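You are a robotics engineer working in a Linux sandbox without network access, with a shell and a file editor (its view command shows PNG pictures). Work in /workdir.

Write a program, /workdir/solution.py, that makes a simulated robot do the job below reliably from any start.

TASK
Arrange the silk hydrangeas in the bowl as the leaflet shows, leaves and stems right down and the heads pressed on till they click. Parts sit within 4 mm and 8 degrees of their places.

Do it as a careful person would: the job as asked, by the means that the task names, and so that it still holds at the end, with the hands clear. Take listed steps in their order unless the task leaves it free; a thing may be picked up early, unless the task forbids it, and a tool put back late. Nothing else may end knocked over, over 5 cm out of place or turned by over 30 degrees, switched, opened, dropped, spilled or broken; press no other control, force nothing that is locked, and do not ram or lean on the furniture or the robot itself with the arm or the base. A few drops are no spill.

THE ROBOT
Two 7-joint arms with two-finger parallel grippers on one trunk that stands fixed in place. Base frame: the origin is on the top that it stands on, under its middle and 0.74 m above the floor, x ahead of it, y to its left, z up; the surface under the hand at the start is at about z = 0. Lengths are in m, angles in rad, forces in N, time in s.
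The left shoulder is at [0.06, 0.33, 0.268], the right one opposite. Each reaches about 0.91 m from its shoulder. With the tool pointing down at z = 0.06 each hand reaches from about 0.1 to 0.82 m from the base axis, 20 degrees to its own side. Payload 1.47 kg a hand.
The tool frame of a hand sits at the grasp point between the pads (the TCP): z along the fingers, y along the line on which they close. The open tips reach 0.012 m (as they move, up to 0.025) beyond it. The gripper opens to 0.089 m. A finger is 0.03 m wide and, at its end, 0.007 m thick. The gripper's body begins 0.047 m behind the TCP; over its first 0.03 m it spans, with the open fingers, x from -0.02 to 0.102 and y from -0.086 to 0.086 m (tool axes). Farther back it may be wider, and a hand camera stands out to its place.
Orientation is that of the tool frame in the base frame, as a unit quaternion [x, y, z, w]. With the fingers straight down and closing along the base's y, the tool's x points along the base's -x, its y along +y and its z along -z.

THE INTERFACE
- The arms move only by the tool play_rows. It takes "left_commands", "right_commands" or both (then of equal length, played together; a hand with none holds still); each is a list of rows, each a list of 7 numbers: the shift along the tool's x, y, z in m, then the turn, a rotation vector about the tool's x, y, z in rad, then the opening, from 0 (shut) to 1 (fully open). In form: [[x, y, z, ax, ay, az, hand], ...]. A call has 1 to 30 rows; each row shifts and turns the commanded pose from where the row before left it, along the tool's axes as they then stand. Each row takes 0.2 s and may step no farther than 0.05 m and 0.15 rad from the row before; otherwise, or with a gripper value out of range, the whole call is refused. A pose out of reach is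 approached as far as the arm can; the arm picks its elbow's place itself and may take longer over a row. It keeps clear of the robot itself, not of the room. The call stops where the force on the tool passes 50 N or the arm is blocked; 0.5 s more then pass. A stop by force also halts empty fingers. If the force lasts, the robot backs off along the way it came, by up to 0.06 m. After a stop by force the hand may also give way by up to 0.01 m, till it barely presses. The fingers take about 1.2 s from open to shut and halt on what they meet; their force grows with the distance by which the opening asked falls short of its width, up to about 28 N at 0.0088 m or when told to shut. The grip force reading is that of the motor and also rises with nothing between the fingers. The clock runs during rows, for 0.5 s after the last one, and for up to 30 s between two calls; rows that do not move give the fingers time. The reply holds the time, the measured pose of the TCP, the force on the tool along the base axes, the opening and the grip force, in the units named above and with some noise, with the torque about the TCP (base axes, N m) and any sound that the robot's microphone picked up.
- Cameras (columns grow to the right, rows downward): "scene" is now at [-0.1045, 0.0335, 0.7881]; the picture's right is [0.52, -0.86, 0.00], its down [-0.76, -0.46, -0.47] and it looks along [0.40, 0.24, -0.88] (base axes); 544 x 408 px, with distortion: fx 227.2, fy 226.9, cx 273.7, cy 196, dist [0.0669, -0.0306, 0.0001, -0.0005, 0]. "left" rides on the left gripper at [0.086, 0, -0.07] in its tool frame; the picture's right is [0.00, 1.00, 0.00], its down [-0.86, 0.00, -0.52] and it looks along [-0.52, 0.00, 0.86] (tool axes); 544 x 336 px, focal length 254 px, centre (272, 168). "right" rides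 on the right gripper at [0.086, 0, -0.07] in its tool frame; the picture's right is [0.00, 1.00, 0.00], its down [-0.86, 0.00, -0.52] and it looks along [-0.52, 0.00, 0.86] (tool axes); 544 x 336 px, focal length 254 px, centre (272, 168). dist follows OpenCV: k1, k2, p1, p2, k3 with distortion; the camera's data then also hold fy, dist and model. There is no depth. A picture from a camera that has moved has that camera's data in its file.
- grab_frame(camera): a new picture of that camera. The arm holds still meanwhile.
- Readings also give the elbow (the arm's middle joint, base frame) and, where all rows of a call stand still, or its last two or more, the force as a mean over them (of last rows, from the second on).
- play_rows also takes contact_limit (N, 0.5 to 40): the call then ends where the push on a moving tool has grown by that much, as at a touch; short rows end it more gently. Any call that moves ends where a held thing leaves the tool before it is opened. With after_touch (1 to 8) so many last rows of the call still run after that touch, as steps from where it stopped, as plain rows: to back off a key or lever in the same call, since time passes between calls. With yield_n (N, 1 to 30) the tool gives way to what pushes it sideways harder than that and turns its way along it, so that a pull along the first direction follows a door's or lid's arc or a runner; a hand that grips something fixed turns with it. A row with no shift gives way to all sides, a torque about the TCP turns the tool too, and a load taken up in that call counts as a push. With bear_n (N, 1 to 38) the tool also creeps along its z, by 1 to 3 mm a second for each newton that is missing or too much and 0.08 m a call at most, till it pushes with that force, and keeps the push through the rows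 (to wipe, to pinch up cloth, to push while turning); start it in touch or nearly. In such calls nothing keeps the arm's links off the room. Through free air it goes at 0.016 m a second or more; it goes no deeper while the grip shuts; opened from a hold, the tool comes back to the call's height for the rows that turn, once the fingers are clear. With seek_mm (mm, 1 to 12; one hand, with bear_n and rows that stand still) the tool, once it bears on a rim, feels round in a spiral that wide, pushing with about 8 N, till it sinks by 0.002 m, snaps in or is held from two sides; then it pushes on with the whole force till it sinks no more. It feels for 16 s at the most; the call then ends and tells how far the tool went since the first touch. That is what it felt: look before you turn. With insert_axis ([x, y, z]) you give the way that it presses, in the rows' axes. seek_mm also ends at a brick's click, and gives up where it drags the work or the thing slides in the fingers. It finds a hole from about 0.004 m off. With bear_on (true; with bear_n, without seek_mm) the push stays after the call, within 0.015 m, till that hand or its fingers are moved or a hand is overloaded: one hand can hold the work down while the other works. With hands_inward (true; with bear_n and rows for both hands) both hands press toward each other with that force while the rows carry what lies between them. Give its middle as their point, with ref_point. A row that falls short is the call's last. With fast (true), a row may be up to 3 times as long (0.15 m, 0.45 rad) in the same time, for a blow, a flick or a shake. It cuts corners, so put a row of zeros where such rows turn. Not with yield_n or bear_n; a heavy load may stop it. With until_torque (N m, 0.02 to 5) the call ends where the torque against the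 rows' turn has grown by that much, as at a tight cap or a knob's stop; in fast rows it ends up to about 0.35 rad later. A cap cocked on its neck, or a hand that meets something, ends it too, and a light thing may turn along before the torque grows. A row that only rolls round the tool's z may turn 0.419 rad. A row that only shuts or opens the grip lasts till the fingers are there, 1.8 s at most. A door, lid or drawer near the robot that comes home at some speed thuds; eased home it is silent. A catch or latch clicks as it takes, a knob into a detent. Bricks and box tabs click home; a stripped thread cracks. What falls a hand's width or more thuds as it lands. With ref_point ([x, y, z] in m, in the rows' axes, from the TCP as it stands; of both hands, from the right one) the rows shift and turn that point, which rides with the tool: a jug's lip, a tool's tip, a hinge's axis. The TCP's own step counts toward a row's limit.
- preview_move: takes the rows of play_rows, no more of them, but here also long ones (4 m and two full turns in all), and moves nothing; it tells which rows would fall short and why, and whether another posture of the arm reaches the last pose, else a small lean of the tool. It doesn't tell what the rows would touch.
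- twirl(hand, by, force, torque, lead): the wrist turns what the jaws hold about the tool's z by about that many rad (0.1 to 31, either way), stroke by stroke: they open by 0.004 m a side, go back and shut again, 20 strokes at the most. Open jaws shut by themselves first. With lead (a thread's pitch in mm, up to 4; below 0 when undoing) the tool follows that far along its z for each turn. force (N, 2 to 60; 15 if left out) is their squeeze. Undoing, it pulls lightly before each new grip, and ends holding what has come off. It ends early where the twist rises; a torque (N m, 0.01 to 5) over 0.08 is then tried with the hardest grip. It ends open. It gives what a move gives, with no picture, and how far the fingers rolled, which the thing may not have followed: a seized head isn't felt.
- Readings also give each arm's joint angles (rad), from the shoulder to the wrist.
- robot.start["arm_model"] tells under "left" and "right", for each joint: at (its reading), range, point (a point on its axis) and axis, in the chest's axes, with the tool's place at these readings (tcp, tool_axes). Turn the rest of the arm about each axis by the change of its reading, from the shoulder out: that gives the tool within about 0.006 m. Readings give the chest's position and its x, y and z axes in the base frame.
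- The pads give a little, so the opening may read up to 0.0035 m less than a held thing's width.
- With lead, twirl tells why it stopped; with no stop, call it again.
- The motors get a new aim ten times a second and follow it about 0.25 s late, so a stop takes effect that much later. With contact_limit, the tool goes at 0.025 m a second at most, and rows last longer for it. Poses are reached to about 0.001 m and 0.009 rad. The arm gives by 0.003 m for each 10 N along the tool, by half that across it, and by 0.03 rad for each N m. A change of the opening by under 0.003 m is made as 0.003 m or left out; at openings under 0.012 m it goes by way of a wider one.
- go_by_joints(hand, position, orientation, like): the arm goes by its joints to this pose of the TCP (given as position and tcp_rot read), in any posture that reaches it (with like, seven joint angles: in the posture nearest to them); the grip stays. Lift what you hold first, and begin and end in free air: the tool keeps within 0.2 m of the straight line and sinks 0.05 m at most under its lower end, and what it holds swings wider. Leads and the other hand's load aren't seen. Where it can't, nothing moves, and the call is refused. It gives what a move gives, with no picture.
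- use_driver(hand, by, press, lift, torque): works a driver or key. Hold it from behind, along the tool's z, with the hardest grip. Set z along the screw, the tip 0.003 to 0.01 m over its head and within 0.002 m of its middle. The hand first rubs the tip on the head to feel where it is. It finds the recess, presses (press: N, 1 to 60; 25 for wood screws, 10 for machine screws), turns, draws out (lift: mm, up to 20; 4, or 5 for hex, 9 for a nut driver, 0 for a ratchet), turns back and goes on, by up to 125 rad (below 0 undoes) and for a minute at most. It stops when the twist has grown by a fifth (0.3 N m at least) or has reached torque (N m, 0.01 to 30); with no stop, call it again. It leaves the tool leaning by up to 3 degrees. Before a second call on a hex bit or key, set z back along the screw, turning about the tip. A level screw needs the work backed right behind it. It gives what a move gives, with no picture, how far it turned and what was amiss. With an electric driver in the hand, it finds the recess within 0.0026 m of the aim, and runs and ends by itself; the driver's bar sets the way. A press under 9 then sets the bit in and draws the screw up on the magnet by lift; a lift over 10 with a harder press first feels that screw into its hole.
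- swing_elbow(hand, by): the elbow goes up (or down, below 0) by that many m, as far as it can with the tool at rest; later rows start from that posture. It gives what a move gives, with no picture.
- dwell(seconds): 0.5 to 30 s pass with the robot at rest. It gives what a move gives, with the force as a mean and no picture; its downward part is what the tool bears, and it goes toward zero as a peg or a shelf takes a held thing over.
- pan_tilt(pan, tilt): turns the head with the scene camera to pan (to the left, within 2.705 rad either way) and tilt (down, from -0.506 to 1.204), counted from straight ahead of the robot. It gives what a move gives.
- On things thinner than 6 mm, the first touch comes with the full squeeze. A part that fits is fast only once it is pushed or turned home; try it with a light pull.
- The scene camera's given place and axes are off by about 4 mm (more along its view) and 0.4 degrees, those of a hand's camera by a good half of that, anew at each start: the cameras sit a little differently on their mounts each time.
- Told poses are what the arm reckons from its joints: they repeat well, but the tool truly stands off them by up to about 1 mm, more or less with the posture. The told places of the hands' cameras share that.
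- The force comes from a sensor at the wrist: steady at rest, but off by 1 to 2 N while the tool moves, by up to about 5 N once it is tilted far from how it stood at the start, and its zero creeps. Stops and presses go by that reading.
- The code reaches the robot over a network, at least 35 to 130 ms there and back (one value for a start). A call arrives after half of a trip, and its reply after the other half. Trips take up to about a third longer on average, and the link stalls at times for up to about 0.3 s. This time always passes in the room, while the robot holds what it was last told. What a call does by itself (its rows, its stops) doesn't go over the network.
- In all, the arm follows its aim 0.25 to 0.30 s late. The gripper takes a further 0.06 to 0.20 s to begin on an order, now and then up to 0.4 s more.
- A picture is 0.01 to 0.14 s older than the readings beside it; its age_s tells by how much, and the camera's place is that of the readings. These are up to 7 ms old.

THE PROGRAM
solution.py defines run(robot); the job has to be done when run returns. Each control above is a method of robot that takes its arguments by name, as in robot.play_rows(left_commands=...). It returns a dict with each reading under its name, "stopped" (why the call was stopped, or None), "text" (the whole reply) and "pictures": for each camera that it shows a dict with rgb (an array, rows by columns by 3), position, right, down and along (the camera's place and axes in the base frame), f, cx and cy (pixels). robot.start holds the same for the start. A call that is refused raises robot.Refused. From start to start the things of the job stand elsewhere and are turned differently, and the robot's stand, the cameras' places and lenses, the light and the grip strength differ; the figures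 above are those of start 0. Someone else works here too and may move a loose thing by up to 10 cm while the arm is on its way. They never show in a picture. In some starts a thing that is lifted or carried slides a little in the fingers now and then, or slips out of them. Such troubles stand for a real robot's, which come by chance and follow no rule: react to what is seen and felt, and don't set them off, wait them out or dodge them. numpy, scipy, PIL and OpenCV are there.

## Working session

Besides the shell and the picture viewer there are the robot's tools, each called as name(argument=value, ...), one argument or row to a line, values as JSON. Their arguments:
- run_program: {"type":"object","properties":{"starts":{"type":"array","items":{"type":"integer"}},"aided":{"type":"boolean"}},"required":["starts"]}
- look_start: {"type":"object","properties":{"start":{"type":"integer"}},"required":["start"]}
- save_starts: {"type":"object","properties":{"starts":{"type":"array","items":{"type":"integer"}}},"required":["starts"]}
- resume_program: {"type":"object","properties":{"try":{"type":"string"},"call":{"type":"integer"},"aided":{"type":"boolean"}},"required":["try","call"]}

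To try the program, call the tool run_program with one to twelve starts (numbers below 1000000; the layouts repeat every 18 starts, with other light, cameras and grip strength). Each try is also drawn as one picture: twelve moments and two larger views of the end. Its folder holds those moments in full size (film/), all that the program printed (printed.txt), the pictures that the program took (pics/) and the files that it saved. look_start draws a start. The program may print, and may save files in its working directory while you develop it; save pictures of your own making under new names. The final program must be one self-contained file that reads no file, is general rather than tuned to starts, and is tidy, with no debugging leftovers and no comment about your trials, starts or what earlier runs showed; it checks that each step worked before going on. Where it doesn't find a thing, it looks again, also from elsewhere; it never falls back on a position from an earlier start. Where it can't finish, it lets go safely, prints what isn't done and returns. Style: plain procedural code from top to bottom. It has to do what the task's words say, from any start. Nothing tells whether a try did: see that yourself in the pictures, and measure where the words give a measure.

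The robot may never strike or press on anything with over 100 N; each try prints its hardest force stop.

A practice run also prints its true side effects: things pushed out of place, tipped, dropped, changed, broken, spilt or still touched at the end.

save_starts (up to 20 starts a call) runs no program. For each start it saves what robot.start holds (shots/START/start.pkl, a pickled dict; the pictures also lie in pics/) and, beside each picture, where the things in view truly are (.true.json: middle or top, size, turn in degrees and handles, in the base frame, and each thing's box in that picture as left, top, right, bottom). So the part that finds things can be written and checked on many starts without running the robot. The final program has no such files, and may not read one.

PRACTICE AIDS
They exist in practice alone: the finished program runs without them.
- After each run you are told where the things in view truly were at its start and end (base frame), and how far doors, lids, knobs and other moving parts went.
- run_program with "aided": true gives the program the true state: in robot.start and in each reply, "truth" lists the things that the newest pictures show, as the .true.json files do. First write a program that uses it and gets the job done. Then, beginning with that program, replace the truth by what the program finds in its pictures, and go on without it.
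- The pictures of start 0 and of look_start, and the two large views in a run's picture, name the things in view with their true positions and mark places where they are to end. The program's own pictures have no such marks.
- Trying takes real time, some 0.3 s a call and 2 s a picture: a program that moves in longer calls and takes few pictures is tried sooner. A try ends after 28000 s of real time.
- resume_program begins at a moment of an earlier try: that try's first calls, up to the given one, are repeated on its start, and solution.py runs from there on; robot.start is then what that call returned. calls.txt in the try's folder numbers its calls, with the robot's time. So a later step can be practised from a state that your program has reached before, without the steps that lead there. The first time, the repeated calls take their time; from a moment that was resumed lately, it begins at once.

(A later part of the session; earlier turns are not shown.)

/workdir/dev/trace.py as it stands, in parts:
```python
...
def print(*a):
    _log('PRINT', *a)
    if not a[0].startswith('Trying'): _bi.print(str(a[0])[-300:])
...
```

```bash
cd /workdir; cat dev/trace.py; cat dev/base.py; cat dev/ed.py; ls runs | tail -20; ls runs/013_start8
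```

```text
# ======== debug tracer (not part of the final program)
import sys as _sys, time as _time, pickle as _pickle, traceback as _tb, builtins as _bi, copy as _copy, os as _os
np.set_printoptions(precision=1, suppress=True, linewidth=220)
_TMAX = 1000
_LOG = open('out.txt', 'w', buffering=1); _V = []; _S = Record(truth=[], n=0)
def _log(*a): _LOG.write('%6.1f ' % rig.reply['t'] + ' '.join(str(x) for x in a) + '\n')
def print(*a):
    _log('PRINT', *a)
    if not a[0].startswith('Trying'): _bi.print(str(a[0])[-300:])
def _who(d=2): 
    f = _sys._getframe(d)
    while f.f_code.co_name in ('w', '<genexpr>', '<lambda>', '<listcomp>', 'refit', 'side_view'): f = f.f_back
    return f.f_code.co_name
def _d(a, b):
    s = untwist(inverse(a) @ b); return np.r_[s[:3] * 1000, np.degrees(s[3:])]
_CEN = {'leaf': (0.0447, 0, 0.0219), 'long stem': (0, 0, 0.0525), 'short stem': (0, 0, 0.0345)}
def _tr(shape, pose):
    c = apply(pose, _CEN.get(shape.name, (0, 0, 0.025)))
    T = [t for t in _S.truth if 'centre' in t and t['name'] != 'leaflet' and all(w in t['name'] for w in shape.name.split())]
    if not T: return ''
    t = min(T, key=lambda t: np.linalg.norm(t['centre'] - c))
    return 'ERR %s tilt %.1f/%s' % ((c - t['centre']) * 1000, lean(pose), t.get('tilt')) if np.linalg.norm(t['centre'] - c) < 0.03 else 'no truth'
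def _wrap(name, after=None, before=None):
    f = globals()[name]
    def w(*a, **k):
        if before: before(*a, **k)
        r = f(*a, **k)
        if after: after(r, *a, **k)
        return r
    globals()[name] = w
def look(hand):
    r = rig.robot.grab_frame(camera=hand); v = view_of(r['pictures'][hand], hand); _S.truth = r.get('truth') or []
    v.n = _S.n; _S.n += 1
    p = rig.load[holder()] if holder() else None
    _V.append(dict(view=Record(**{k: x for k, x in vars(v).items() if k != 'rgb'}), hand=hand, who=_who(), truth=_S.truth, t=rig.reply['t'],
                   reply={k: x for k, x in rig.reply.items() if k not in ('pictures', 'truth', 'arm_model')}, bowl=table.bowl,
                   load=p and (holder(), p.shape.name, p.hold, p.grasp), loose=[(q.shape.name, q.pose) for q in table.loose],
                   seated=[(s.shape.name, s.place, table.bowl @ s.place) for s in table.seats if s.filled]))
    _pickle.dump(_V, open('views.pkl', 'wb'))
    return v
def _extra():
    return [l[:140] for l in rig.reply['text'].split('\n') if not l.startswith(('t:', 'left_', 'right_', 'chest', 'head pan')) and 'joints allow' not in l and 'as much as was asked' not in l]
def _play(r, hand, poses, **k):
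    if not r and 'contact_limit' not in k or _extra() or (k.get('contact_limit') and not r and _who(3) != 'sink'):
        _log('  play', _who(3), hand, r, k, _d(poses[-1], tool(hand)), np.array(rig.reply[hand + '_force']), _extra())
_wrap('play', _play)
_wrap('swing', lambda r, hand, t, g: (not r or _extra()) and _log('  swing', hand, r, _d(t, tool(hand)), _extra()))
_wrap('calibrate', lambda r, *a: _log('calibrate', r[0][:3, 3] * 1000, '%.2f' % heading(r[0][:3, 0]), '%.2f' % r[1], rig.lens['right'].offset[:3, 3] * 1000, rig.lens['left'].cast * 100, rig.lens['right'].cast * 100))
_wrap('find_foam', lambda r, v: _log('foam', r[1], r[0] is not None and r[0][:3, 3] * 1000))
_wrap('survey', before=lambda c: _log('survey', c * 1000, 'view', _S.n, 'cpu %.0f' % _time.process_time()))
_wrap('find_parts', lambda r, v, shape, count, *a: r and [_log('   found', shape.name, '%.2f' % p.support, apply(p.pose, shape.middle) * 1000, '%.0f' % lean(p.pose), _tr(shape, p.pose)) for p in r])
_wrap('choose_pick', lambda r, seat: _log('PICK', seat.shape.name, r and (r.hand, [g is r.grasp for g in GRASPS[seat.shape.name]].index(True), r.skew, (apply(r.part.pose, seat.shape.middle) * 1000).round().tolist(), 'tilt %.0f' % lean(pick_pose(r.part, r.grasp, r.skew), (0, 0, -1)))))
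_wrap('refit', lambda r, shape, pose, views, *a: _who(3) != 'find_parts' and _log('   refit', _who(3), 'v%d' % views[-1].n, len(views), '%.2f' % r[1], _d(pose @ frame(shape.middle), r[0] @ frame(shape.middle)), _tr(shape, r[0])))
_wrap('close_on', lambda r, hand, g: _log('   close', hand, r, '%.1f' % (width(hand) * 1000), rig.reply[hand + '_grip_force'], np.array(rig.reply[hand + '_force'])))
def _hold(r, hand, views, *a, **k):
    p = rig.load[hand]
    _log('   hold', _who(3), 'v%d' % views[-1].n, len(views), '%.2f' % r[1], _d(inverse(p.hold), inverse(r[0])), _tr(p.shape, rig.lens[hand].offset @ tool(hand) @ inverse(r[0])))
_wrap('fit_hold', _hold)
_wrap('sink', lambda r, t, f: _log('   sink', f, 'high %.1f' % (r[0] * 1000), r[1], (tool('left') - t)[:2, 3] * 1000, np.array(rig.reply['left_force']), bool(rig.reply['stopped'])))
_wrap('hand_over', None, lambda g, s: _log('HANDOVER', g))
_wrap('put_in', before=lambda seat, goal, view: _log('  put_in', (seat.place[:3, 3] * 1000).round().tolist(), 'yaw %.0f' % heading(-(goal @ rig.load['left'].hold)[:3, 0])))
_wrap('set_down', before=lambda h: _log('SET_DOWN', h))
_fit = fit
def fit(*a, **k):
    _S.last = _fit(*a, **k); return _S.last
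_wrap('check_seat', lambda r, s, v, *a: (len(v) == 2 or not s.filled) and _log('   seat', s.shape.name, s.filled, 'v%d' % v[-1].n, '%.2f' % _S.last[1], _d(table.bowl @ s.place, _S.last[0]), _tr(s.shape, table.bowl @ s.place)))
_wrap('bowl_in_place', lambda r, v: r or _log('   BOWL?', 'v%d' % v.n, '%.2f' % _S.last[1], _d(table.bowl, _S.last[0])))
_wrap('check_bowl', lambda r: _log('CHECK_BOWL v%d' % _S.n, table.bowl[:3, 3] * 1000, '%.2f' % heading(table.bowl[:3, 0]), [(t['centre'], t['yaw']) for t in _S.truth if t['name'] == 'flower bowl']))
_run = run
class _Proxy:
    def __init__(self, robot): self._r = robot
    def __getattr__(self, n):
        f = getattr(self._r, n)
        if n not in ('go_by_joints', 'play_rows'): return f
        def g(**k):
            if rig.reply['t'] > _TMAX: raise SystemError('time')
            try: return f(**k)
            except self._r.Refused as e:
                _log('  REFUSED', n, str(e)[:200]); raise
        return g
def run(robot):
    try: _run(_Proxy(robot))
    except Exception: print(_tb.format_exc())
    _log('END cpu %.0f' % _time.process_time())
import pickle, sys, time, glob
for f in sorted(glob.glob('/workdir/src/[a-z]_*.py')): exec(compile(open(f).read(), f, 'exec'))
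np.set_printoptions(precision=1, suppress=True, linewidth=170)
def stack(ims,cols):
    H=max(i.shape[0] for i in ims); W=max(i.shape[1] for i in ims)
    ims=[cv2.copyMakeBorder(i,0,H-i.shape[0]+3,0,W-i.shape[1]+3,0) for i in ims]
    while len(ims)%cols: ims.append(np.zeros_like(ims[0]))
    return np.vstack([np.hstack(ims[i:i+cols]) for i in range(0,len(ims),cols)])
def draw(view, items, at=None, half=70, scale=3, reach=2, label=''):
    """items: (pieces, pose)"""
    if at is None: M=np.array([[-scale,0,scale*543],[0,-scale,scale*335]],float); size=(int(544*scale),int(336*scale))
    else:
        c=project(view,np.array(at)); M=np.array([[-scale,0,scale*(c[0]+half)],[0,-scale,scale*(c[1]+half)]],float); size=(int(2*half*scale),)*2
    im=cv2.warpAffine(view.rgb[...,::-1].copy(),M,size,flags=cv2.INTER_CUBIC)
    for pieces,pose in items:
      for colour,edges in pieces:
        pts,out,pix,found=find_edges(view,colour,edges,pose,reach)
        for a,b,f in zip(project(view,apply(pose,pts)),pix,found):
            a=M@np.r_[a,1]; b=M@np.r_[b,1]
            cv2.circle(im,tuple(np.round(a).astype(int)),1 if scale>1.6 else 0,(0,255,255) if f and np.hypot(*(a-b))<1.2*scale else (0,0,255),-1)
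    cv2.putText(im,label,(2,14),0,0.5,(255,255,0))
    return im
def old(run):
    L=pickle.load(open(f'/workdir/runs/{run}/log.pkl','rb'))
    connect(Record(start=pickle.load(open('/workdir/shots/0/start.pkl','rb'))))
    L=[l for l in L if l['cam']!='scene']
    for l in L: rig.reply=l['read']; l['view']=view_of(l['pic'],l['cam'])
    V=[l['view'] for l in L if l['tag']=='bowl']
    bowl,m=find_foam(V[:2])
    for v in (V[0],V[-1]): balance_colours(v,bowl)
    bowl=turn_to_holes(V,bowl)
    bowl,s=calibrate(V,bowl)
    return L,bowl,(m,s)
SHAPES={s.name:s for s in (LEAF,LONG_STEM,SHORT_STEM,WHITE_HEAD,BLUE_HEAD,PINK_HEAD)}
class Log(list):
    def view(self,n):
        l=self[n]; v=l['view']
        if not hasattr(v,'rgb'): v.rgb=cv2.imread(self.files[n])[...,::-1].copy()
        return v
    def at(self,n):
        l=self[n]; rig.reply=l['reply']; table.bowl=l['bowl']
        for m in self: rig.lens[m['hand']]=m['view'].lens
        rig.load={'left':None,'right':None}
        if l['load']:
            h,name,hold,g=l['load']; rig.load[h]=Record(shape=SHAPES[name],hold=hold,grasp=g)
        table.loose=[Record(shape=SHAPES[a],pose=p) for a,p in l['loose']]
        table.seats=sum(leaflet_stages(),[]); table.lost_at=[]
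        for s in table.seats: s.filled=any(a==s.shape.name and np.allclose(pl,s.place) for a,pl,p in l['seated'])
        pass; table.failed_picks=[]
        return self.view(n)
def load(run):
    L=Log(pickle.load(open(f'/workdir/runs/{run}/views.pkl','rb')))
    L.files=sorted((f for f in glob.glob(f'/workdir/runs/{run}/pics/*.png') if '/000_' not in f),key=lambda f:int(f.split('/')[-1].split('_')[0]))
    connect(Record(start=pickle.load(open('/workdir/shots/0/start.pkl','rb'))))
    return L
CEN={'leaf': (0.0447, 0, 0.0219), 'long stem': (0, 0, 0.0525), 'short stem': (0, 0, 0.0345)}
def truth_of(l,shape,pose):
    c=apply(pose,CEN.get(shape.name,(0,0,0.025)))
    T=[t for t in l['truth'] if 'centre' in t and t['name']!='leaflet' and all(w in t['name'] for w in shape.name.split())]
    if not T: return None,None
    t=min(T,key=lambda t:np.linalg.norm(t['centre']-c)); return (c-t['centre'])*1000,t
def dd(a,b):
    s=untwist(inverse(a)@b); return np.r_[s[:3]*1000,np.degrees(s[3:])]
def sub(p,a,b):
    s=open(p).read(); assert a in s,(p,a); open(p,'w').write(s.replace(a,b))
def between(p,a,b,new):
    s=open(p).read(); i=s.index(a); j=s.index(b,i) if b else len(s); open(p,'w').write(s[:i]+new+s[j:])
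A,B,C,D,E_,F,G,H,I=['/workdir/src/'+n+'.py' for n in 'a_geometry b_shapes c_vision d_search e_arms f_grasps g_table h_handling i_job'.split()]
T='/workdir/dev/trace.py'
011_start2
012_start0
012_start1
012_start2
012_start5
012_start7
012_start8
013_start10
013_start11
013_start12
013_start13
013_start15
013_start17
013_start36
013_start39
013_start4
013_start6
013_start8
013_start9
014_start15
calls.txt
film
film.png
out.txt
pics
printed.txt
solution.py
views.pkl
```

```bash
cd /workdir; cat dev/u6.py; cat dev/u7.py; cat dev/u10.py
```

```text
exec(open('/workdir/dev/base.py').read())
# heads: survey/pick supports and in-hand fits
for run in sys.argv[1:]:
    L=load(run)
    for n,l in enumerate(L):
        if l['who']=='inspect' and l['load'] and 'head' in l['load'][1] and l['hand']=='left' and L[n-2]['who']!='inspect':
            v=L.at(n); p=rig.load['left']; side=L.view(n-1); views=[side,v]
            pose=rig.lens['left'].offset@tool('left'); pinch=pose@p.grasp.pinch; exp=pose@inverse(p.grasp.hold)
            ball,sb=fit(p.shape.pieces[:1],exp,views,(3,.4,3,.1,.1,.1),pinch)
            g=turn_to_socket(ball,views)
            seen,s=fit(p.shape.pieces,g,views,(2,.4,3,2,2,2),pinch,(6,3,2,2))
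            ss=max(fit(p.shape.pieces[1:],seen,[w],[.1]*6,reaches=(2,))[1] for w in views)
            e,t=truth_of(l,p.shape,seen)
            print(run[4:],n,p.shape.name[:5],'ball %.2f all %.2f sock %.2f'%(sb,s,ss),'turned %.0f'%gap(g,ball)[1],dd(exp,seen),e,t and t['tilt'])
exec(open('/workdir/dev/base.py').read())
ims=[]
for a in sys.argv[1:]:
    run,ns=a.split(':'); L=load(run); ns=[int(x) for x in ns.split(',')]
    v=L.at(ns[-1]); h=holder(); p=rig.load[h]; views=[L.view(n) for n in ns]
    hold,s=fit_hold(h,views); seen=rig.lens[h].offset@tool(h)@inverse(hold)
    print(a,s,dd(inverse(p.grasp.hold),inverse(hold)))
    for w,n in zip(views,ns):
        k=L[n]['hand']==h
        ims.append(draw(w,[(p.shape.pieces,seen)],apply(seen,p.shape.middle),half=90 if k else 45,scale=2 if k else 4,label=str(n)))
cv2.imwrite('/workdir/dev/v.png',stack(ims,5))
exec(open('/workdir/dev/base.py').read())
# replay surveys
for run in sys.argv[1:]:
    L=load(run)
    for line in open(f'/workdir/runs/{run}/out.txt'):
        if ' survey ' in line:
            c=np.array(line.split('[')[1].split(']')[0].split(),float)/1000; n=int(line.split('view')[1].split()[0])
            L.at(n); views=[L.view(k) for k in range(n,n+4) if L[k]['who']=='look_round']
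            known=[p for p in table.loose if p.shape.kind!='head']+seated_parts(); out=[]
            for shape,cnt in ((PINK_HEAD,1),(BLUE_HEAD,3),(WHITE_HEAD,3)):
                for p in find_parts(views,shape,cnt,known,table.bowl,c):
                    known.append(p); e,t=truth_of(L[n+len(views)-1],shape,p.pose)
                    out.append('%s %.2f %s %.0f'%(shape.name[0],p.support,(apply(p.pose,shape.middle)*1000).round(),lean(p.pose))+(' E%s/%s'%(e,t['tilt']) if t and np.linalg.norm(e)<20 else ''))
            print(run,n,(c*1000).round(),'; '.join(out))
```

```bash
cd /workdir; sed -i "s/and 'as much as was asked' not in l\]/and 'as much as was asked' not in l and 'stops so far' not in l]/" dev/trace.py; time python3 dev/u6.py 013_start6 013_start10 013_start12 013_start36 013_start4 2>&1 | cut -c1-170
```

```text
start6 131 white ball 0.31 all 0.36 sock 0.46 turned 44 [  1.3 -17.    4.7 -43.   -6.   -0.3] [  -6.1 -374.2  174.8] 0
start6 141 white ball 0.31 all 0.35 sock 0.65 turned 0 [ 0.8  0.1  1.2  0.2 -0.3 -0. ] [ 1.   0.2 -0.5] 1
start6 146 white ball 0.34 all 0.42 sock 0.69 turned 0 [ 0.1  0.2  0.9  0.5 -1.  -0.1] [  -0.1 -103.8   95.7] 0
start6 151 blue  ball 0.68 all 0.60 sock 0.50 turned 0 [ 0.3 -0.   2.5 -0.1 -0.5  0.1] [ 1.   1.3 -1. ] 0
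start6 156 blue  ball 0.72 all 0.65 sock 0.54 turned 0 [ 0.1 -0.1  2.1  0.   0.8  0.1] [-89.9  52.5  97.2] 0
start6 161 blue  ball 0.70 all 0.65 sock 0.62 turned 0 [2.2 0.1 1.6 0.2 0.1 0. ] [-88.7 -52.4  97.3] 0
start6 166 pink  ball 0.72 all 0.68 sock 0.69 turned 0 [ 0.8  0.1  1.9  0.1 -0.4  0. ] [-0.  -0.3 -0.5] 0
start10 113 white ball 0.42 all 0.41 sock 0.69 turned 44 [  0.9 -17.1   4.5 -43.2  -5.7  -0.4] [-2.9  0.9 -4.6] 1
Traceback (most recent call last):
  File "/workdir/dev/u6.py", line 8, in <module>
    pose=rig.lens['left'].offset@tool('left'); pinch=pose@p.grasp.pinch; exp=pose@inverse(p.grasp.hold)
                                                          ^^^^^^^
AttributeError: 'NoneType' object has no attribute 'grasp'
real	0m1.221s
user	0m1.152s
sys	0m0.151s
```

```bash
cd /workdir; python3 dev/u7.py 013_start6:130,131 013_start10:112,113 013_start6:140,141 013_start6:150,151; grep -n -A60 "PICK white" runs/013_start10/out.txt | head -90 | cut -c1-200
```

```text
013_start6:130,131 0.5384615384615384 [ 1.   0.1  0.9 -0.   0.2 -0. ]
013_start10:112,113 0.5769230769230769 [  0.9 -14.8   3.1 -36.8  -6.5  -0.4]
013_start6:140,141 0.6538461538461539 [ 0.8  0.1  1.2  0.2 -0.3 -0. ]
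013_start6:150,151 0.5384615384615384 [ 0.3  0.   2.5  0.1 -0.5  0. ]
147: 412.0 PICK white head ('left', 12, 0, [241.0, 664.0, 48.0], 'tilt 0')
148- 420.1    refit pick_up v111 1 0.73 [-0.6 -0.3 -0.9  0.  -0.  -0. ] ERR [-1.2  1.  -2.2] tilt 0.0/0
149- 420.1    refit pick_up v111 5 0.75 [-0.1 -0.1 -0.   0.   0.  -0. ] ERR [-0.6  1.2 -1.4] tilt 0.0/0
150- 425.3    close left True 52.5 27.4 [-0.2 -0.4  0.7]
151- 432.1    hold inspect v113 2 0.62 [  1.  -17.    4.6 -43.2  -6.   -0.3] ERR [-2.8  0.9 -4.5] tilt 43.5/1
152- 432.1 HANDOVER left
153- 435.0   REFUSED go_by_joints it found no way there; nothing moved
154- 435.0   swing left False [ 133.8  147.5 -236.     1.9  -97.7 -148.5] []
155- 435.0   REFUSED go_by_joints it found no way there; nothing moved
156- 435.0   swing left False [ 133.8  147.5 -236.     1.9  -97.7 -148.5] []
157- 435.0   REFUSED go_by_joints it found no way there; nothing moved
158- 435.0   swing left False [ 133.8  147.5 -236.     1.9  -97.7 -148.5] []
159- 442.8    hold hand_over v115 2 0.67 [-0.1 22.7  7.2 54.   4.4 -0.1] ERR [-0.6 -8.9 -4.3] tilt 77.4/66
160- 442.8 PRINT Trying again: the white head shifted in the left hand.
161- 453.4    hold inspect v118 3 0.69 [  4.6 -11.2  11.3 -30.6 -11.6   0.1] ERR [ 0.   0.2 -2.2] tilt 32.8/12
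162- 453.4   put_in [-60.0, 0.0, 30.0] yaw -177
163- 458.4    sink 7 high 1.0 False [ 0.9 -0.4] [0.1 0.  3.3] True
164- 459.8    sink 22 high 0.7 False [ 1.5 -0.7] [-0.5  0.4  4.7] True
165- 461.6    sink 32 high -1.2 False [ 2.7 -1.2] [-1.5  1.6  4.2] True
166- 467.7    sink 32 high 0.8 False [ 3.8 -1.3] [-1.4  2.4  4.3] True
167- 473.4 PRINT Trying again: the white head slipped out of the left hand.
168- 473.4 survey [239.8 284.4 177.6] view 119 cpu 24
169- 487.5   REFUSED go_by_joints it found no way there; nothing moved
170- 487.5   swing left False [-77.7 -77.5   1.3  -1.3  -0.3 -90. ] []
171- 488.4   REFUSED go_by_joints it found no way there; nothing moved
172- 488.4   swing left False [-76.7 -77.2   1.6  -1.4  -0.2 -90.2] []
173- 489.5   REFUSED go_by_joints it found no way there; nothing moved
174- 489.5   swing left False [-76.7 -77.4   1.5  -1.4  -0.2 -90.2] []
175- 492.7   REFUSED go_by_joints it found no way there; nothing moved
176- 492.7   swing left False [-222.8  -32.9 -112.4   -1.5    0.1  -90.1] []
177- 492.7    found white head 0.63 [286.8 326.2  95.9] 123 ERR [-0.2  2.2 -4.1] tilt 122.6/122
178: 492.7 PICK white head ('left', 12, 0, [321.0, 664.0, 48.0], 'tilt 0')
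179- 498.0    refit pick_up v122 1 0.77 [-0.4 -0.2 -0.8  0.  -0.  -0. ] no truth
180- 498.0    refit pick_up v122 5 0.81 [-0.1 -0.1 -0.2 -0.   0.  -0. ] no truth
181- 503.1    close left True 52.0 27.6 [0.  0.  0.2]
182- 513.2    hold inspect v125 3 0.69 [  7.5 -10.9   3.5 -26.1 -16.    0. ] no truth
183- 513.2 HANDOVER left
184- 522.5    hold hand_over v127 2 0.69 [-6.4 12.8  3.  29.5 10.7  0.3] ERR [ 0.7 -2.1 -1.3] tilt 61.5/57
185- 522.5 PRINT Trying again: the white head shifted in the left hand.
186- 532.9    hold inspect v130 3 0.69 [ -0.6 -11.9   4.  -28.5   3.1  -1.4] no truth
187- 532.9   put_in [-60.0, 0.0, 30.0] yaw -179
188- 537.7    sink 7 high 4.3 False [ 0.4 -0. ] [0.1 1.7 0.5] True
189- 539.3    sink 22 high 1.2 False [ 1.7 -1.1] [1.  1.2 3.7] True
190- 541.1    sink 32 high 0.3 False [ 4.1 -2.5] [0.9 2.6 3.9] True
191- 548.3 PRINT Trying again: the white head slipped out of the left hand.
192- 561.6 foam 0.6499471664428711 [160. 524.  76.]
193- 561.6 CHECK_BOWL v134 [296.3 289.2  72.6] -0.07 []
194- 561.6 survey [238.6 278.9 137.6] view 134 cpu 27
195- 561.6   REFUSED go_by_joints it found no way there; nothing moved
196- 561.6   swing left False [-105.8  -68.6    2.9   -0.8   -0.   -60.8] []
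197- 563.3   REFUSED go_by_joints it found no way there; nothing moved
198- 563.3   swing left False [-106.   -68.6    2.9   -0.8    0.1  -61.1] []
199- 564.3   REFUSED go_by_joints it found no way there; nothing moved
200- 564.3   swing left False [-106.   -68.6    2.9   -0.8    0.1  -61.1] []
201- 566.9   REFUSED go_by_joints it found no way there; nothing moved
202- 566.9   swing left False [-227.9  -23.4 -112.6   -0.8    0.2  -61.1] []
203- 573.3    found white head 0.71 [298.4 331.3  97.8] 131 ERR [-0.6  0.3 -2.2] tilt 131.3/123
204: 573.3 PICK white head ('left', 14, 0, [321.0, 504.0, 48.0], 'tilt 0')
205- 578.9    refit pick_up v137 1 0.73 [-0.2 -0.1 -0.7 -0.  -0.   0. ] no truth
206- 578.9    refit pick_up v137 5 0.87 [ 0.  -0.  -0.1  0.   0.   0. ] no truth
207- 584.2    close left True 52.5 27.5 [ 0.1 -0.3  0.3]
208- 592.2    hold inspect v140 3 0.69 [ 0.7  0.1  3.3 -0.5 -0.6 -0.4] no truth
209- 592.2   put_in [-60.0, 0.0, 30.0] yaw -180
210- 596.5    sink 7 high 3.0 False [ 1.1 -0.7] [-0.2  0.   1.7] True
211- 598.1   play sink left False {'step': 0.004, 'contact_limit': 22} [  1.    0.8 -14.3  -0.1   0.7  -0. ] [1.6 0.6 2. ] ['heard: snap']
212- 598.1    sink 22 high 1.5 True [ 1.1 -1. ] [1.6 0.6 2. ] True
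213- 600.4    seat white head True v142 0.52 [-0.  -0.7  0.7  0.  -0.  -0. ] no truth
214: 600.4 PICK white head ('left', 31, 0, [298.0, 331.0, 98.0], 'tilt 4')
215- 603.9    refit pick_up v143 1 0.75 [ 0.1  0.3 -0.8 -0.  -0.   0. ] ERR [-1.1  0.6 -1.6] tilt 131.3/122
216- 603.9    refit pick_up v143 4 0.75 [ 0.1  0.1 -0.3 -0.  -0.  -0. ] ERR [-0.8  0.4 -1.9] tilt 131.3/122
217- 605.2   play pick_up left False {} [ 1.4 -0.1 -4.  -0.4 -0.1 -0.1] [ 0.8 -0.5  8.2] []
218- 607.1   play draw_back left False {} [-1.1 -0.2  3.9  0.5 -0.  -0. ] [-0.3  0.   0.1] []
219- 607.1 PRINT Trying again: the white head was not gripped.
220- 607.1 survey [298.4 331.3  97.8] view 144 cpu 30
221- 619.5    found blue head 0.75 [242.5 505.   48.3] 0 no truth
222- 619.5    found white head 0.59 [298.  331.7  97. ] 131 ERR [-1.   0.7 -3. ] tilt 131.3/122
223- 619.5    found white head 0.55 [277.  266.8  97. ] 165 no truth
224: 619.5 PICK white head ('left', 29, 0, [298.0, 332.0, 97.0], 'tilt 4')
225- 623.4    refit pick_up v148 1 0.69 [-0.5 -0.9 -0.2  0.   0.   0. ] ERR [-0.4  1.5 -3.2] tilt 131.3/122
226- 623.4    refit pick_up v148 5 0.66 [ 0.1 -0.4 -0.1 -0.   0.   0. ] ERR [-0.6  0.9 -2.9] tilt 131.3/122
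227- 624.7   play pick_up left False {} [-1.9 -0.5 -5.3  0.7 -0.  -0.2] [ 0.4 -1.4  9. ] []
228- 626.6   play draw_back left False {} [ 2.2  0.1  5.3 -0.6 -0.   0. ] [-0.2  0.1  0. ] []
229- 626.6 PRINT Trying again: the white head was not gripped.
230- 626.6 survey [298.  331.7  97. ] view 149 cpu 33
231- 636.1    found blue head 0.77 [242.  505.3  47.7] 0 no truth
232- 636.1    found white head 0.60 [298.  331.9  97.1] 130 ERR [-1.   0.9 -2.9] tilt 130.4/122
233- 636.1    found white head 0.55 [276.7 266.3  97.4] 165 no truth
234: 636.1 PICK white head ('left', 87, 0, [298.0, 332.0, 97.0], 'tilt 33')
235- 641.4    refit pick_up v153 1 0.41 [ 0.7  0.8 -0.2 -0.   0.   0. ] ERR [-1.7  0.4 -2.3] tilt 130.4/122
236- 641.4    refit pick_up v153 5 0.64 [ 0.3  0.3 -0.2 -0.   0.   0. ] ERR [-1.3  0.7 -2.6] tilt 130.4/122
```

View /workdir/dev/v.png

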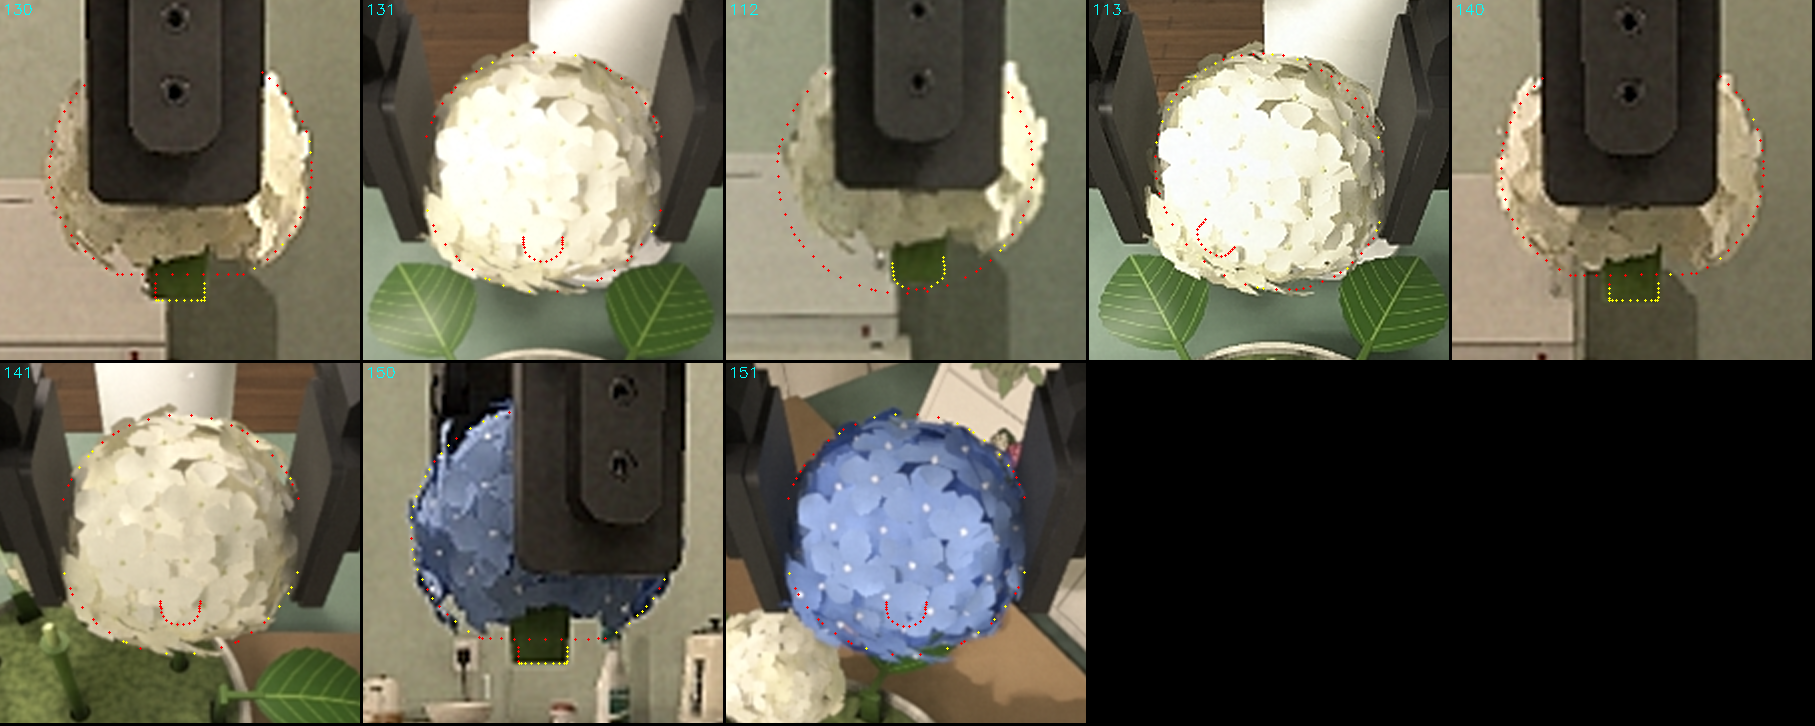

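```bash
cd /workdir; cat > dev/u11.py <<'EOF'
import re,sys,glob,numpy as np
np.set_printoptions(precision=1,suppress=True,linewidth=200)
def arr(s): return np.array(s.replace(',',' ').split(),float)
rows=[]
for f in sorted(sum((glob.glob(f'/workdir/runs/{r}_*/out.txt') for r in sys.argv[2:]),[])):
    kind=None
    for l in open(f):
        if ' PICK ' in l: kind=l.split()[2]+(' '+l.split()[3] if l.split()[2]!='leaf' else ''); pick=l.split('(')[-1][:16]
        if 'hold inspect' in l: hold=arr(re.findall(r'\[(.*?)\]',l)[0]); err=re.findall(r'ERR \[(.*?)\] tilt (\S+)',l)
        if '  put_in [' in l: seat=arr(re.findall(r'\[(.*?)\]',l)[0]); yaw=l.split()[-1]
        if '   sink' in l and sys.argv[1] in kind:
            p=l.split(); b=re.findall(r'\[(.*?)\]',l); a=np.arctan2(seat[1],seat[0]); R=np.array([[np.cos(a),np.sin(a)],[-np.sin(a),np.cos(a)]])
            xy=arr(b[0]); F=arr(b[1])
            rows.append((round(np.degrees(a))%360,f.split('/')[-2],p[0],'F',p[2],'high',float(p[4]),p[5][0],'xy',xy,'loc',R@xy,'Floc',R@F[:2],F[2],'hold',hold[[0,2,4]],'err',R@arr(err[0][0])[:2] if err else '',err[0][1] if err else ''))
for r in sorted(rows,key=lambda r:r[0]): print(*r)
EOF
python3 dev/u11.py leaf 013 | cut -c1-190
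```

```text
30 013_start10 173.8 F 7 high 1.0 F xy [-0.   0.1] loc [0.1 0.1] Floc [-0.8 -0.2] 0.8 hold [-0.8  0.3 -0.3] err [-1.2  0.8] 0.9/1
30 013_start11 294.6 F 7 high 0.5 F xy [0.5 0.1] loc [ 0.5 -0.2] Floc [-0.2  0.5] 1.1 hold [-1.   0.6  0.4] err [-1.7  0.1] 0.8/1
30 013_start12 186.0 F 7 high 19.8 F xy [ 0.9 -0.1] loc [ 0.7 -0.5] Floc [-0.2 -0.2] -0.1 hold [-2.1  2.1  0.7] err [-1.2  0.9] 0.7/0
30 013_start12 201.4 F 7 high 1.1 F xy [ 0.1 -0.2] loc [-0.  -0.2] Floc [-0.5 -0.1] 1.2 hold [ 0.3 -0.6  0.3] err [-0.3  0.5] 0.7/0
30 013_start15 395.0 F 7 high -2.1 F xy [-0.5 -0.5] loc [-0.7 -0.2] Floc [-0.3  0.4] 1.3 hold [-1.4 -0.1 -1.6] err [-1.6  0.9] 1.5/1
30 013_start17 227.3 F 7 high 0.8 F xy [-0.2  0.3] loc [-0.   0.4] Floc [-0.3 -0.1] 1.6 hold [-4.4  1.7  5.3] err [-0.4  0.5] 5.4/5
30 013_start36 298.8 F 7 high 0.3 F xy [ 0.3 -0.3] loc [ 0.1 -0.4] Floc [0.2 0.5] 1.2 hold [-2.  -0.8  4.2] err [-0.4 -0.3] 4.2/4
30 013_start39 183.2 F 7 high 0.4 F xy [0.2 0.3] loc [0.3 0.2] Floc [-0.2  0.3] 1.1 hold [-0.4 -0.6  0.4] err [0.6 0.1] 0.7/1
30 013_start4 217.1 F 7 high -1.1 F xy [-0.7 -0.4] loc [-0.8  0. ] Floc [-0.6  0.1] 0.6 hold [-2.1  0.3 -0.5] err [-2.5 -0.1] 0.7/1
30 013_start6 234.2 F 7 high 17.0 F xy [ 0.4 -0.4] loc [ 0.1 -0.5] Floc [-0.1 -0.3] -0.5 hold [-2.4  2.9  1. ] err [-0.4 -0.6] 1.0/0
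30 013_start6 246.5 F 7 high 1.3 F xy [0.7 0.2] loc [ 0.7 -0.2] Floc [ 0.3 -0.1] 0.7 hold [ 0.8 -0.1 -1. ] err [-0.1  0.3] 1.0/0
30 013_start8 333.0 F 7 high 19.2 F xy [ 1.  -0.3] loc [ 0.7 -0.8] Floc [-0.8  0.7] 0.5 hold [-2.3  0.7  3. ] err [-1.4  0.2] 3.1/3
30 013_start8 346.2 F 7 high 1.1 F xy [-0.  -0.7] loc [-0.4 -0.6] Floc [-0.4  0.3] 1.2 hold [ 0.2 -0.  -0.2] err [-0.3  0.5] 0.1/0
30 013_start9 199.6 F 7 high 0.2 F xy [ 0.1 -0.4] loc [-0.1 -0.4] Floc [-0.3  0.1] 0.9 hold [-2.2  0.4  0.5] err [-1.7  0.5] 0.8/1
90 013_start10 118.4 F 7 high 0.7 F xy [0.3 0.3] loc [ 0.3 -0.3] Floc [-0.   0.3] 0.7 hold [-0.4 -0.3  0.3] err [1.3 1.1] 0.4/1
90 013_start11 234.8 F 7 high 0.1 F xy [0.5 0.5] loc [ 0.5 -0.5] Floc [ 0.4 -0.5] 0.3 hold [-1.6 -0.6  2.2] err [-0.5  1.3] 2.0/2
90 013_start12 124.9 F 7 high 0.3 F xy [-0.2  0.6] loc [0.6 0.2] Floc [ 0.4 -0.1] 0.5 hold [-0.6  1.2  0.3] err [1.2 0.4] 0.7/0
90 013_start13 133.0 F 7 high 0.7 F xy [ 1.  -0.2] loc [-0.2 -1. ] Floc [-0.1 -0.2] 0.6 hold [-2.1  1.4  2. ] err [0.2 0.6] 2.3/2
90 013_start15 319.0 F 7 high 15.9 F xy [0.5 0.2] loc [ 0.2 -0.5] Floc [1.8 0.5] 0.0 hold [-0.8 -0.4  3.3] err [ 0.4 -0.6] 3.6/4
90 013_start15 334.3 F 7 high -0.7 F xy [0.4 0.4] loc [ 0.4 -0.4] Floc [1.1 1.1] 1.8 hold [-0.1 -0.3 -0.1] err [ 0.3 -0.3] 0.3/0
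90 013_start17 171.8 F 7 high 0.3 F xy [0.8 0.1] loc [ 0.1 -0.8] Floc [-0.1  0.1] 1.4 hold [-1.7  1.3  0.2] err [-0.4  0.8] 0.3/0
90 013_start36 119.5 F 7 high 0.0 F xy [-0.1  0.1] loc [0.1 0.1] Floc [-0.1  0.4] 1.3 hold [-2.3  0.5  4.6] err [-1.4  0.5] 4.6/5
90 013_start39 122.5 F 7 high 0.2 F xy [0.3 0.7] loc [ 0.7 -0.3] Floc [0.4 1. ] 1.3 hold [-0.4  0.1  0.6] err [-0.1 -0.8] 0.7/1
90 013_start4 127.7 F 7 high 15.7 F xy [-0.3  0.5] loc [0.5 0.3] Floc [0.8 0.2] -0.2 hold [-0.6  0.9  0. ] err [-0.9  0.5] 0.5/0
90 013_start4 144.6 F 7 high -0.3 F xy [0.1 0.3] loc [ 0.3 -0.1] Floc [0.3 0.5] 1.0 hold [ 0.2  0.1 -0. ] err [0.3 0.1] 0.4/0
90 013_start6 176.1 F 7 high 1.1 F xy [0.4 0.1] loc [ 0.1 -0.4] Floc [0.2 0.3] 0.4 hold [-2.3  1.9  3. ] err [-0.3  0.3] 2.9/3
90 013_start8 272.5 F 7 high 0.7 F xy [0.4 0.1] loc [ 0.1 -0.4] Floc [-0.3  0.4] 1.1 hold [0.  1.2 0.5] err [-0.1 -0.2] 0.7/1
90 013_start9 122.6 F 7 high 15.9 F xy [0.  0.4] loc [0.4 0. ] Floc [ 0.6 -0.1] 0.3 hold [-1.1 -0.6 -0.1] err [0.8 0.4] 0.8/1
90 013_start9 137.8 F 7 high 0.1 F xy [0.4 0.1] loc [ 0.1 -0.4] Floc [0. 0.] 0.4 hold [-0.5  0.4  0. ] err [-0.3  0.6] 0.2/1
150 013_start10 64.9 F 7 high 0.7 F xy [0.2 0.3] loc [-0.  -0.4] Floc [0.2 0.3] 1.0 hold [ 0.9  0.1 -0.3] err [ 1.  -0.5] 0.4/1
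150 013_start11 72.1 F 7 high 18.0 F xy [ 0.8 -0.1] loc [-0.7 -0.3] Floc [0.9 0.3] 0.8 hold [-0.9  1.4 -0. ] err [0.1 0.3] 0.2/1
150 013_start11 175.3 F 7 high 0.4 F xy [ 0.3 -0.2] loc [-0.4  0. ] Floc [ 1.9 -0.1] 1.0 hold [-3.9  0.4  6.6] err [-0.5  0.3] 6.5/7
150 013_start12 67.6 F 7 high 0.3 F xy [ 0.1 -0.3] loc [-0.2  0.2] Floc [0.3 0.4] 1.0 hold [-0.   0.9 -0.3] err [-0.2 -0.5] 0.5/1
150 013_start13 65.0 F 7 high 0.3 F xy [-0.1  0. ] loc [0.1 0.1] Floc [ 0.4 -0. ] 0.6 hold [ 0.1  1.  -0.4] err [-0.3 -0.4] 0.4/1
150 013_start15 65.8 F 7 high 15.6 F xy [0.  0.1] loc [ 0.1 -0.1] Floc [0.8 0.1] 0.0 hold [-1.5  1.5  0.2] err [-0.7 -0.3] 1.2/1
150 013_start15 224.8 F 7 high -1.4 F xy [-0.8  0.1] loc [0.7 0.3] Floc [ 2.6 -0.2] 1.5 hold [-2.6 -0.1  4.4] err [-0.3 -1. ] 4.4/5
150 013_start17 119.2 F 7 high 0.5 F xy [ 0.4 -0.2] loc [-0.4 -0. ] Floc [-0.1  0.1] 1.4 hold [ 0.8 -0.5  0.4] err [ 0.4 -0.6] 0.5/0
150 013_start36 67.0 F 7 high 0.4 F xy [0.5 0. ] loc [-0.4 -0.3] Floc [0.3 0.9] 1.1 hold [ 1.5  1.  -1.5] err [-1.   0.2] 1.6/1
150 013_start39 67.1 F 7 high 0.9 F xy [-0.  0.] loc [0. 0.] Floc [0.2 0. ] 1.1 hold [ 0.5 -0.9 -1. ] err [-0.8 -0. ] 1.1/1
150 013_start4 71.6 F 7 high 0.8 F xy [-0.3 -0.1] loc [0.2 0.2] Floc [-0.3 -0.1] 0.8 hold [-0.2  1.9  0.3] err [-0.9  0.2] 0.5/0
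150 013_start6 114.5 F 7 high 0.9 F xy [ 0.3 -0.3] loc [-0.4  0.1] Floc [0.2 0.3] 0.3 hold [-0.5  0.2  0.6] err [-0.3 -0.1] 0.8/1
150 013_start8 69.0 F 7 high 2.4 F xy [ 0.5 -0.1] loc [-0.5 -0.2] Floc [-1.1 -0.4] 1.3 hold [-0.7  1.5  0.6] err [-1.2 -0.8] 0.7/1
150 013_start8 90.0 F 7 high 11.6 F xy [-0.1 -0.8] loc [-0.3  0.7] Floc [-2.6 -0.1] 1.4 hold [-0.1 -1.7  2.9] err [-0.1 -0.5] 2.9/3
150 013_start8 212.6 F 7 high 1.4 F xy [ 0.1 -0.7] loc [-0.4  0.6] Floc [1.1 0.7] 1.2 hold [-2.9  1.1  5.7] err [-0.4 -0.8] 5.4/6
150 013_start9 68.2 F 7 high 0.4 F xy [ 0.6 -0.3] loc [-0.7 -0. ] Floc [0.2 0.4] 0.8 hold [-1.2  0.6 -0.9] err [-0.9 -0.4] 0.8/0
210 013_start10 90.7 F 7 high 0.8 F xy [ 0.3 -0.2] loc [-0.2  0.3] Floc [0.4 0. ] 0.5 hold [-0.1  0.3 -0.6] err [-0.3 -1.2] 0.8/1
210 013_start11 205.8 F 7 high -0.9 F xy [ 0.1 -0. ] loc [-0.1  0.1] Floc [ 0.3 -0.4] 0.9 hold [ 0.5 -1.  -1.9] err [ 0.3 -0.7] 1.7/0
210 013_start12 94.8 F 7 high -0.7 F xy [ 0.3 -0.2] loc [-0.2  0.3] Floc [ 0.4 -0. ] 1.1 hold [ 1.  -0.1 -2.4] err [ 0.1 -0.3] 2.7/2
210 013_start13 90.2 F 7 high 15.8 F xy [ 0.2 -0.1] loc [-0.1  0.2] Floc [ 0.2 -0.5] -0.4 hold [-1.   1.3 -0.7] err [-0.2 -0.3] 0.6/1
210 013_start13 104.0 F 7 high -0.1 F xy [-0.  -0.1] loc [0.1 0.1] Floc [-0.1 -0.1] 0.7 hold [-0.1  0.2 -0.2] err [-0.8 -1.2] 0.4/1
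210 013_start15 251.7 F 7 high 15.4 F xy [ 0.2 -0.1] loc [-0.1  0.2] Floc [ 0.  -0.9] 0.0 hold [-1.   0.5 -1.3] err [-0.7  0.2] 1.3/0
210 013_start15 264.0 F 7 high 15.1 F xy [ 0.1 -0.2] loc [0.  0.2] Floc [ 0.9 -0.7] 0.0 hold [-0.   0.3 -0.1] err [-1.2 -0.1] 0.2/1
210 013_start15 278.5 F 7 high -0.8 F xy [-0.3  0.4] loc [ 0.1 -0.5] Floc [ 0.2 -0.8] 1.7 hold [-0.2 -0.1  0.1] err [-0.5 -0.7] 0.3/1
210 013_start17 142.8 F 7 high 0.6 F xy [ 0.  -0.4] loc [0.2 0.3] Floc [0.4 0. ] 1.5 hold [-0.4  1.6  0.3] err [-0.7  0.5] 0.9/1
210 013_start36 91.8 F 7 high -0.5 F xy [-0.1 -0.4] loc [0.3 0.3] Floc [ 0.5 -0.1] 1.4 hold [ 0.6 -0.  -2.2] err [-0.4 -0.6] 2.1/1
210 013_start39 93.8 F 7 high 0.2 F xy [0.  0.1] loc [-0.1 -0.1] Floc [ 0.5 -0.3] 0.8 hold [-0.4 -1.2 -1.6] err [-0.9 -0.4] 1.7/1
210 013_start4 98.3 F 7 high -0.4 F xy [ 0.3 -0.3] loc [-0.1  0.4] Floc [0.1 0.2] 0.8 hold [ 0.5  1.3 -0.6] err [-0.5  0.2] 0.9/1
210 013_start6 147.2 F 7 high 1.0 F xy [0.1 0.2] loc [-0.2 -0.1] Floc [ 1.1 -0.4] 1.0 hold [-1.9  0.5  2.3] err [-0.7 -0.2] 2.3/3
210 013_start8 243.3 F 7 high 1.1 F xy [-0.   0.1] loc [-0.1 -0.1] Floc [ 0.  -0.4] 1.1 hold [-1.2  0.6  2.8] err [-0.7 -0.9] 2.9/3
210 013_start9 94.2 F 7 high -1.7 F xy [-0.1 -0.6] loc [0.4 0.5] Floc [-0.1  0.3] 0.3 hold [ 0.3 -1.9 -2.1] err [-0.1 -0.3] 2.2/1
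270 013_start10 146.9 F 7 high 0.7 F xy [ 0.5 -0.8] loc [0.8 0.5] Floc [-0.  -0.3] 0.9 hold [-3.   1.4  5. ] err [-0.5  0.3] 4.8/5
270 013_start11 264.5 F 7 high -0.8 F xy [0.5 0.1] loc [-0.1  0.5] Floc [-0.3 -0.4] 0.7 hold [-1.  -0.1 -0.4] err [ 0.2 -0.2] 0.4/1
270 013_start12 155.8 F 7 high -1.0 F xy [ 0.5 -0.7] loc [0.7 0.5] Floc [ 0.3 -0. ] 1.2 hold [ 0.   0.5 -0.3] err [-0.6  0.3] 0.5/1
270 013_start13 204.1 F 7 high 0.1 F xy [ 0.3 -0.4] loc [0.4 0.3] Floc [-0.1  0.2] 0.7 hold [-1.2  1.9  0.2] err [-0.7 -0.4] 0.6/1
270 013_start15 364.2 F 7 high -1.2 F xy [0.3 0.1] loc [-0.1  0.3] Floc [-0.2 -0.4] 1.5 hold [-1.5  0.8 -0.7] err [-0.4  0.2] 0.6/1
270 013_start17 200.2 F 7 high 0.3 F xy [ 0.6 -0.6] loc [0.6 0.6] Floc [-0.  -0.2] 1.5 hold [-0.4  0.8 -0.2] err [-0.5 -0.5] 0.3/0
270 013_start36 147.7 F 7 high 16.0 F xy [ 0.2 -0.3] loc [0.3 0.2] Floc [ 0.4 -0.2] -0.2 hold [-1.2 -0.1 -1.1] err [-0.7  0.4] 1.3/1
270 013_start36 172.1 F 7 high 16.1 F xy [ 0.8 -0.1] loc [0.1 0.8] Floc [ 0.2 -0.5] 0.3 hold [-0.5  0.5  0.3] err [-0.9  0.7] 0.5/2
270 013_start36 212.5 F 7 high -0.2 F xy [ 0.3 -0.2] loc [0.2 0.3] Floc [ 0.3 -0.4] 0.9 hold [-2.3 -0.   4.4] err [-0.6  0.3] 4.1/5
270 013_start39 152.1 F 7 high 0.7 F xy [ 0.3 -0.2] loc [0.2 0.3] Floc [-0.3 -0.7] 0.6 hold [-1.4  0.1 -0.2] err [-0.2  0.1] 0.4/1
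270 013_start4 172.4 F 7 high 16.4 F xy [ 0.4 -0.5] loc [0.5 0.4] Floc [-0.1 -0.3] 0.0 hold [ 0.4 -0.  -1.7] err [-0.2  0.4] 1.8/0
270 013_start4 187.6 F 7 high -0.6 F xy [ 0.4 -0.2] loc [0.2 0.4] Floc [-0.1  0.4] 0.9 hold [-0.1 -0.1  0.2] err [-0.3  0.1] 0.3/2
270 013_start6 205.7 F 7 high 1.1 F xy [ 0.5 -0.2] loc [0.2 0.5] Floc [-0.1  0. ] 0.3 hold [-3.   1.8  4.2] err [0.  0.5] 4.4/4
270 013_start8 302.9 F 7 high 0.9 F xy [-0.3  0.1] loc [-0.1 -0.3] Floc [-0.1 -0.8] 1.5 hold [-0.1  0.7 -0.3] err [-1.3  0.8] 0.4/1
270 013_start9 168.4 F 7 high -0.1 F xy [-0.1 -0.3] loc [ 0.3 -0.1] Floc [-0.3  0. ] 0.3 hold [-1.1 -0.   0.5] err [-0.6  0.6] 0.6/1
330 013_start10 201.7 F 7 high 0.2 F xy [ 0.5 -0.1] loc [0.5 0.2] Floc [-0.2 -0.4] 1.1 hold [-3.9  0.1  2.9] err [-1.9  0.4] 3.1/4
330 013_start11 325.5 F 7 high -0.7 F xy [0.9 0. ] loc [0.8 0.5] Floc [-0.3  0.4] 0.8 hold [ 0.1  0.2 -1.4] err [-0.6 -0.2] 1.3/0
330 013_start12 267.4 F 7 high -0.0 F xy [-0.2 -0.3] loc [-0.  -0.4] Floc [0.3 0.1] 0.6 hold [ 0.5 -0.7 -0.5] err [-1.2  0.9] 1.0/0
330 013_start15 434.7 F 7 high -0.7 F xy [ 0.4 -0.7] loc [ 0.7 -0.4] Floc [-0.6  0. ] 1.1 hold [-4.3  0.1  9. ] err [0.4 0. ] 9.0/10
330 013_start17 255.8 F 7 high -0.6 F xy [0.8 0. ] loc [0.7 0.4] Floc [-0.  -0.1] 1.4 hold [ 0.3  0.1 -1.8] err [-0.1 -0.3] 2.0/0
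330 013_start36 353.9 F 7 high 0.2 F xy [ 0.9 -0.1] loc [0.8 0.4] Floc [-0.  -0.9] 1.2 hold [ 0.5 -1.1 -0.1] err [ 0.6 -0.8] 0.1/1
330 013_start39 213.7 F 7 high 0.2 F xy [ 0.2 -0.7] loc [ 0.5 -0.5] Floc [-1. -0.] 0.6 hold [ 0.2 -0.6 -0.7] err [-0.4 -0.1] 0.6/0
330 013_start4 247.8 F 7 high -0.6 F xy [ 0.4 -0.6] loc [ 0.6 -0.3] Floc [0.4 0.5] 1.1 hold [ 1.   0.3 -0.8] err [ 0.2 -0.5] 1.0/1
330 013_start6 274.4 F 7 high 0.3 F xy [0.3 0. ] loc [0.3 0.2] Floc [-0.4 -0.1] 0.5 hold [-1.8  0.8 -0.4] err [-0.8  0.2] 0.2/1
330 013_start9 261.3 F 7 high 0.3 F xy [ 0.3 -0.1] loc [0.3 0.1] Floc [-0.2  0.2] 0.6 hold [-0.3 -0.1 -0.1] err [-0.8  0.4] 0.2/1
```

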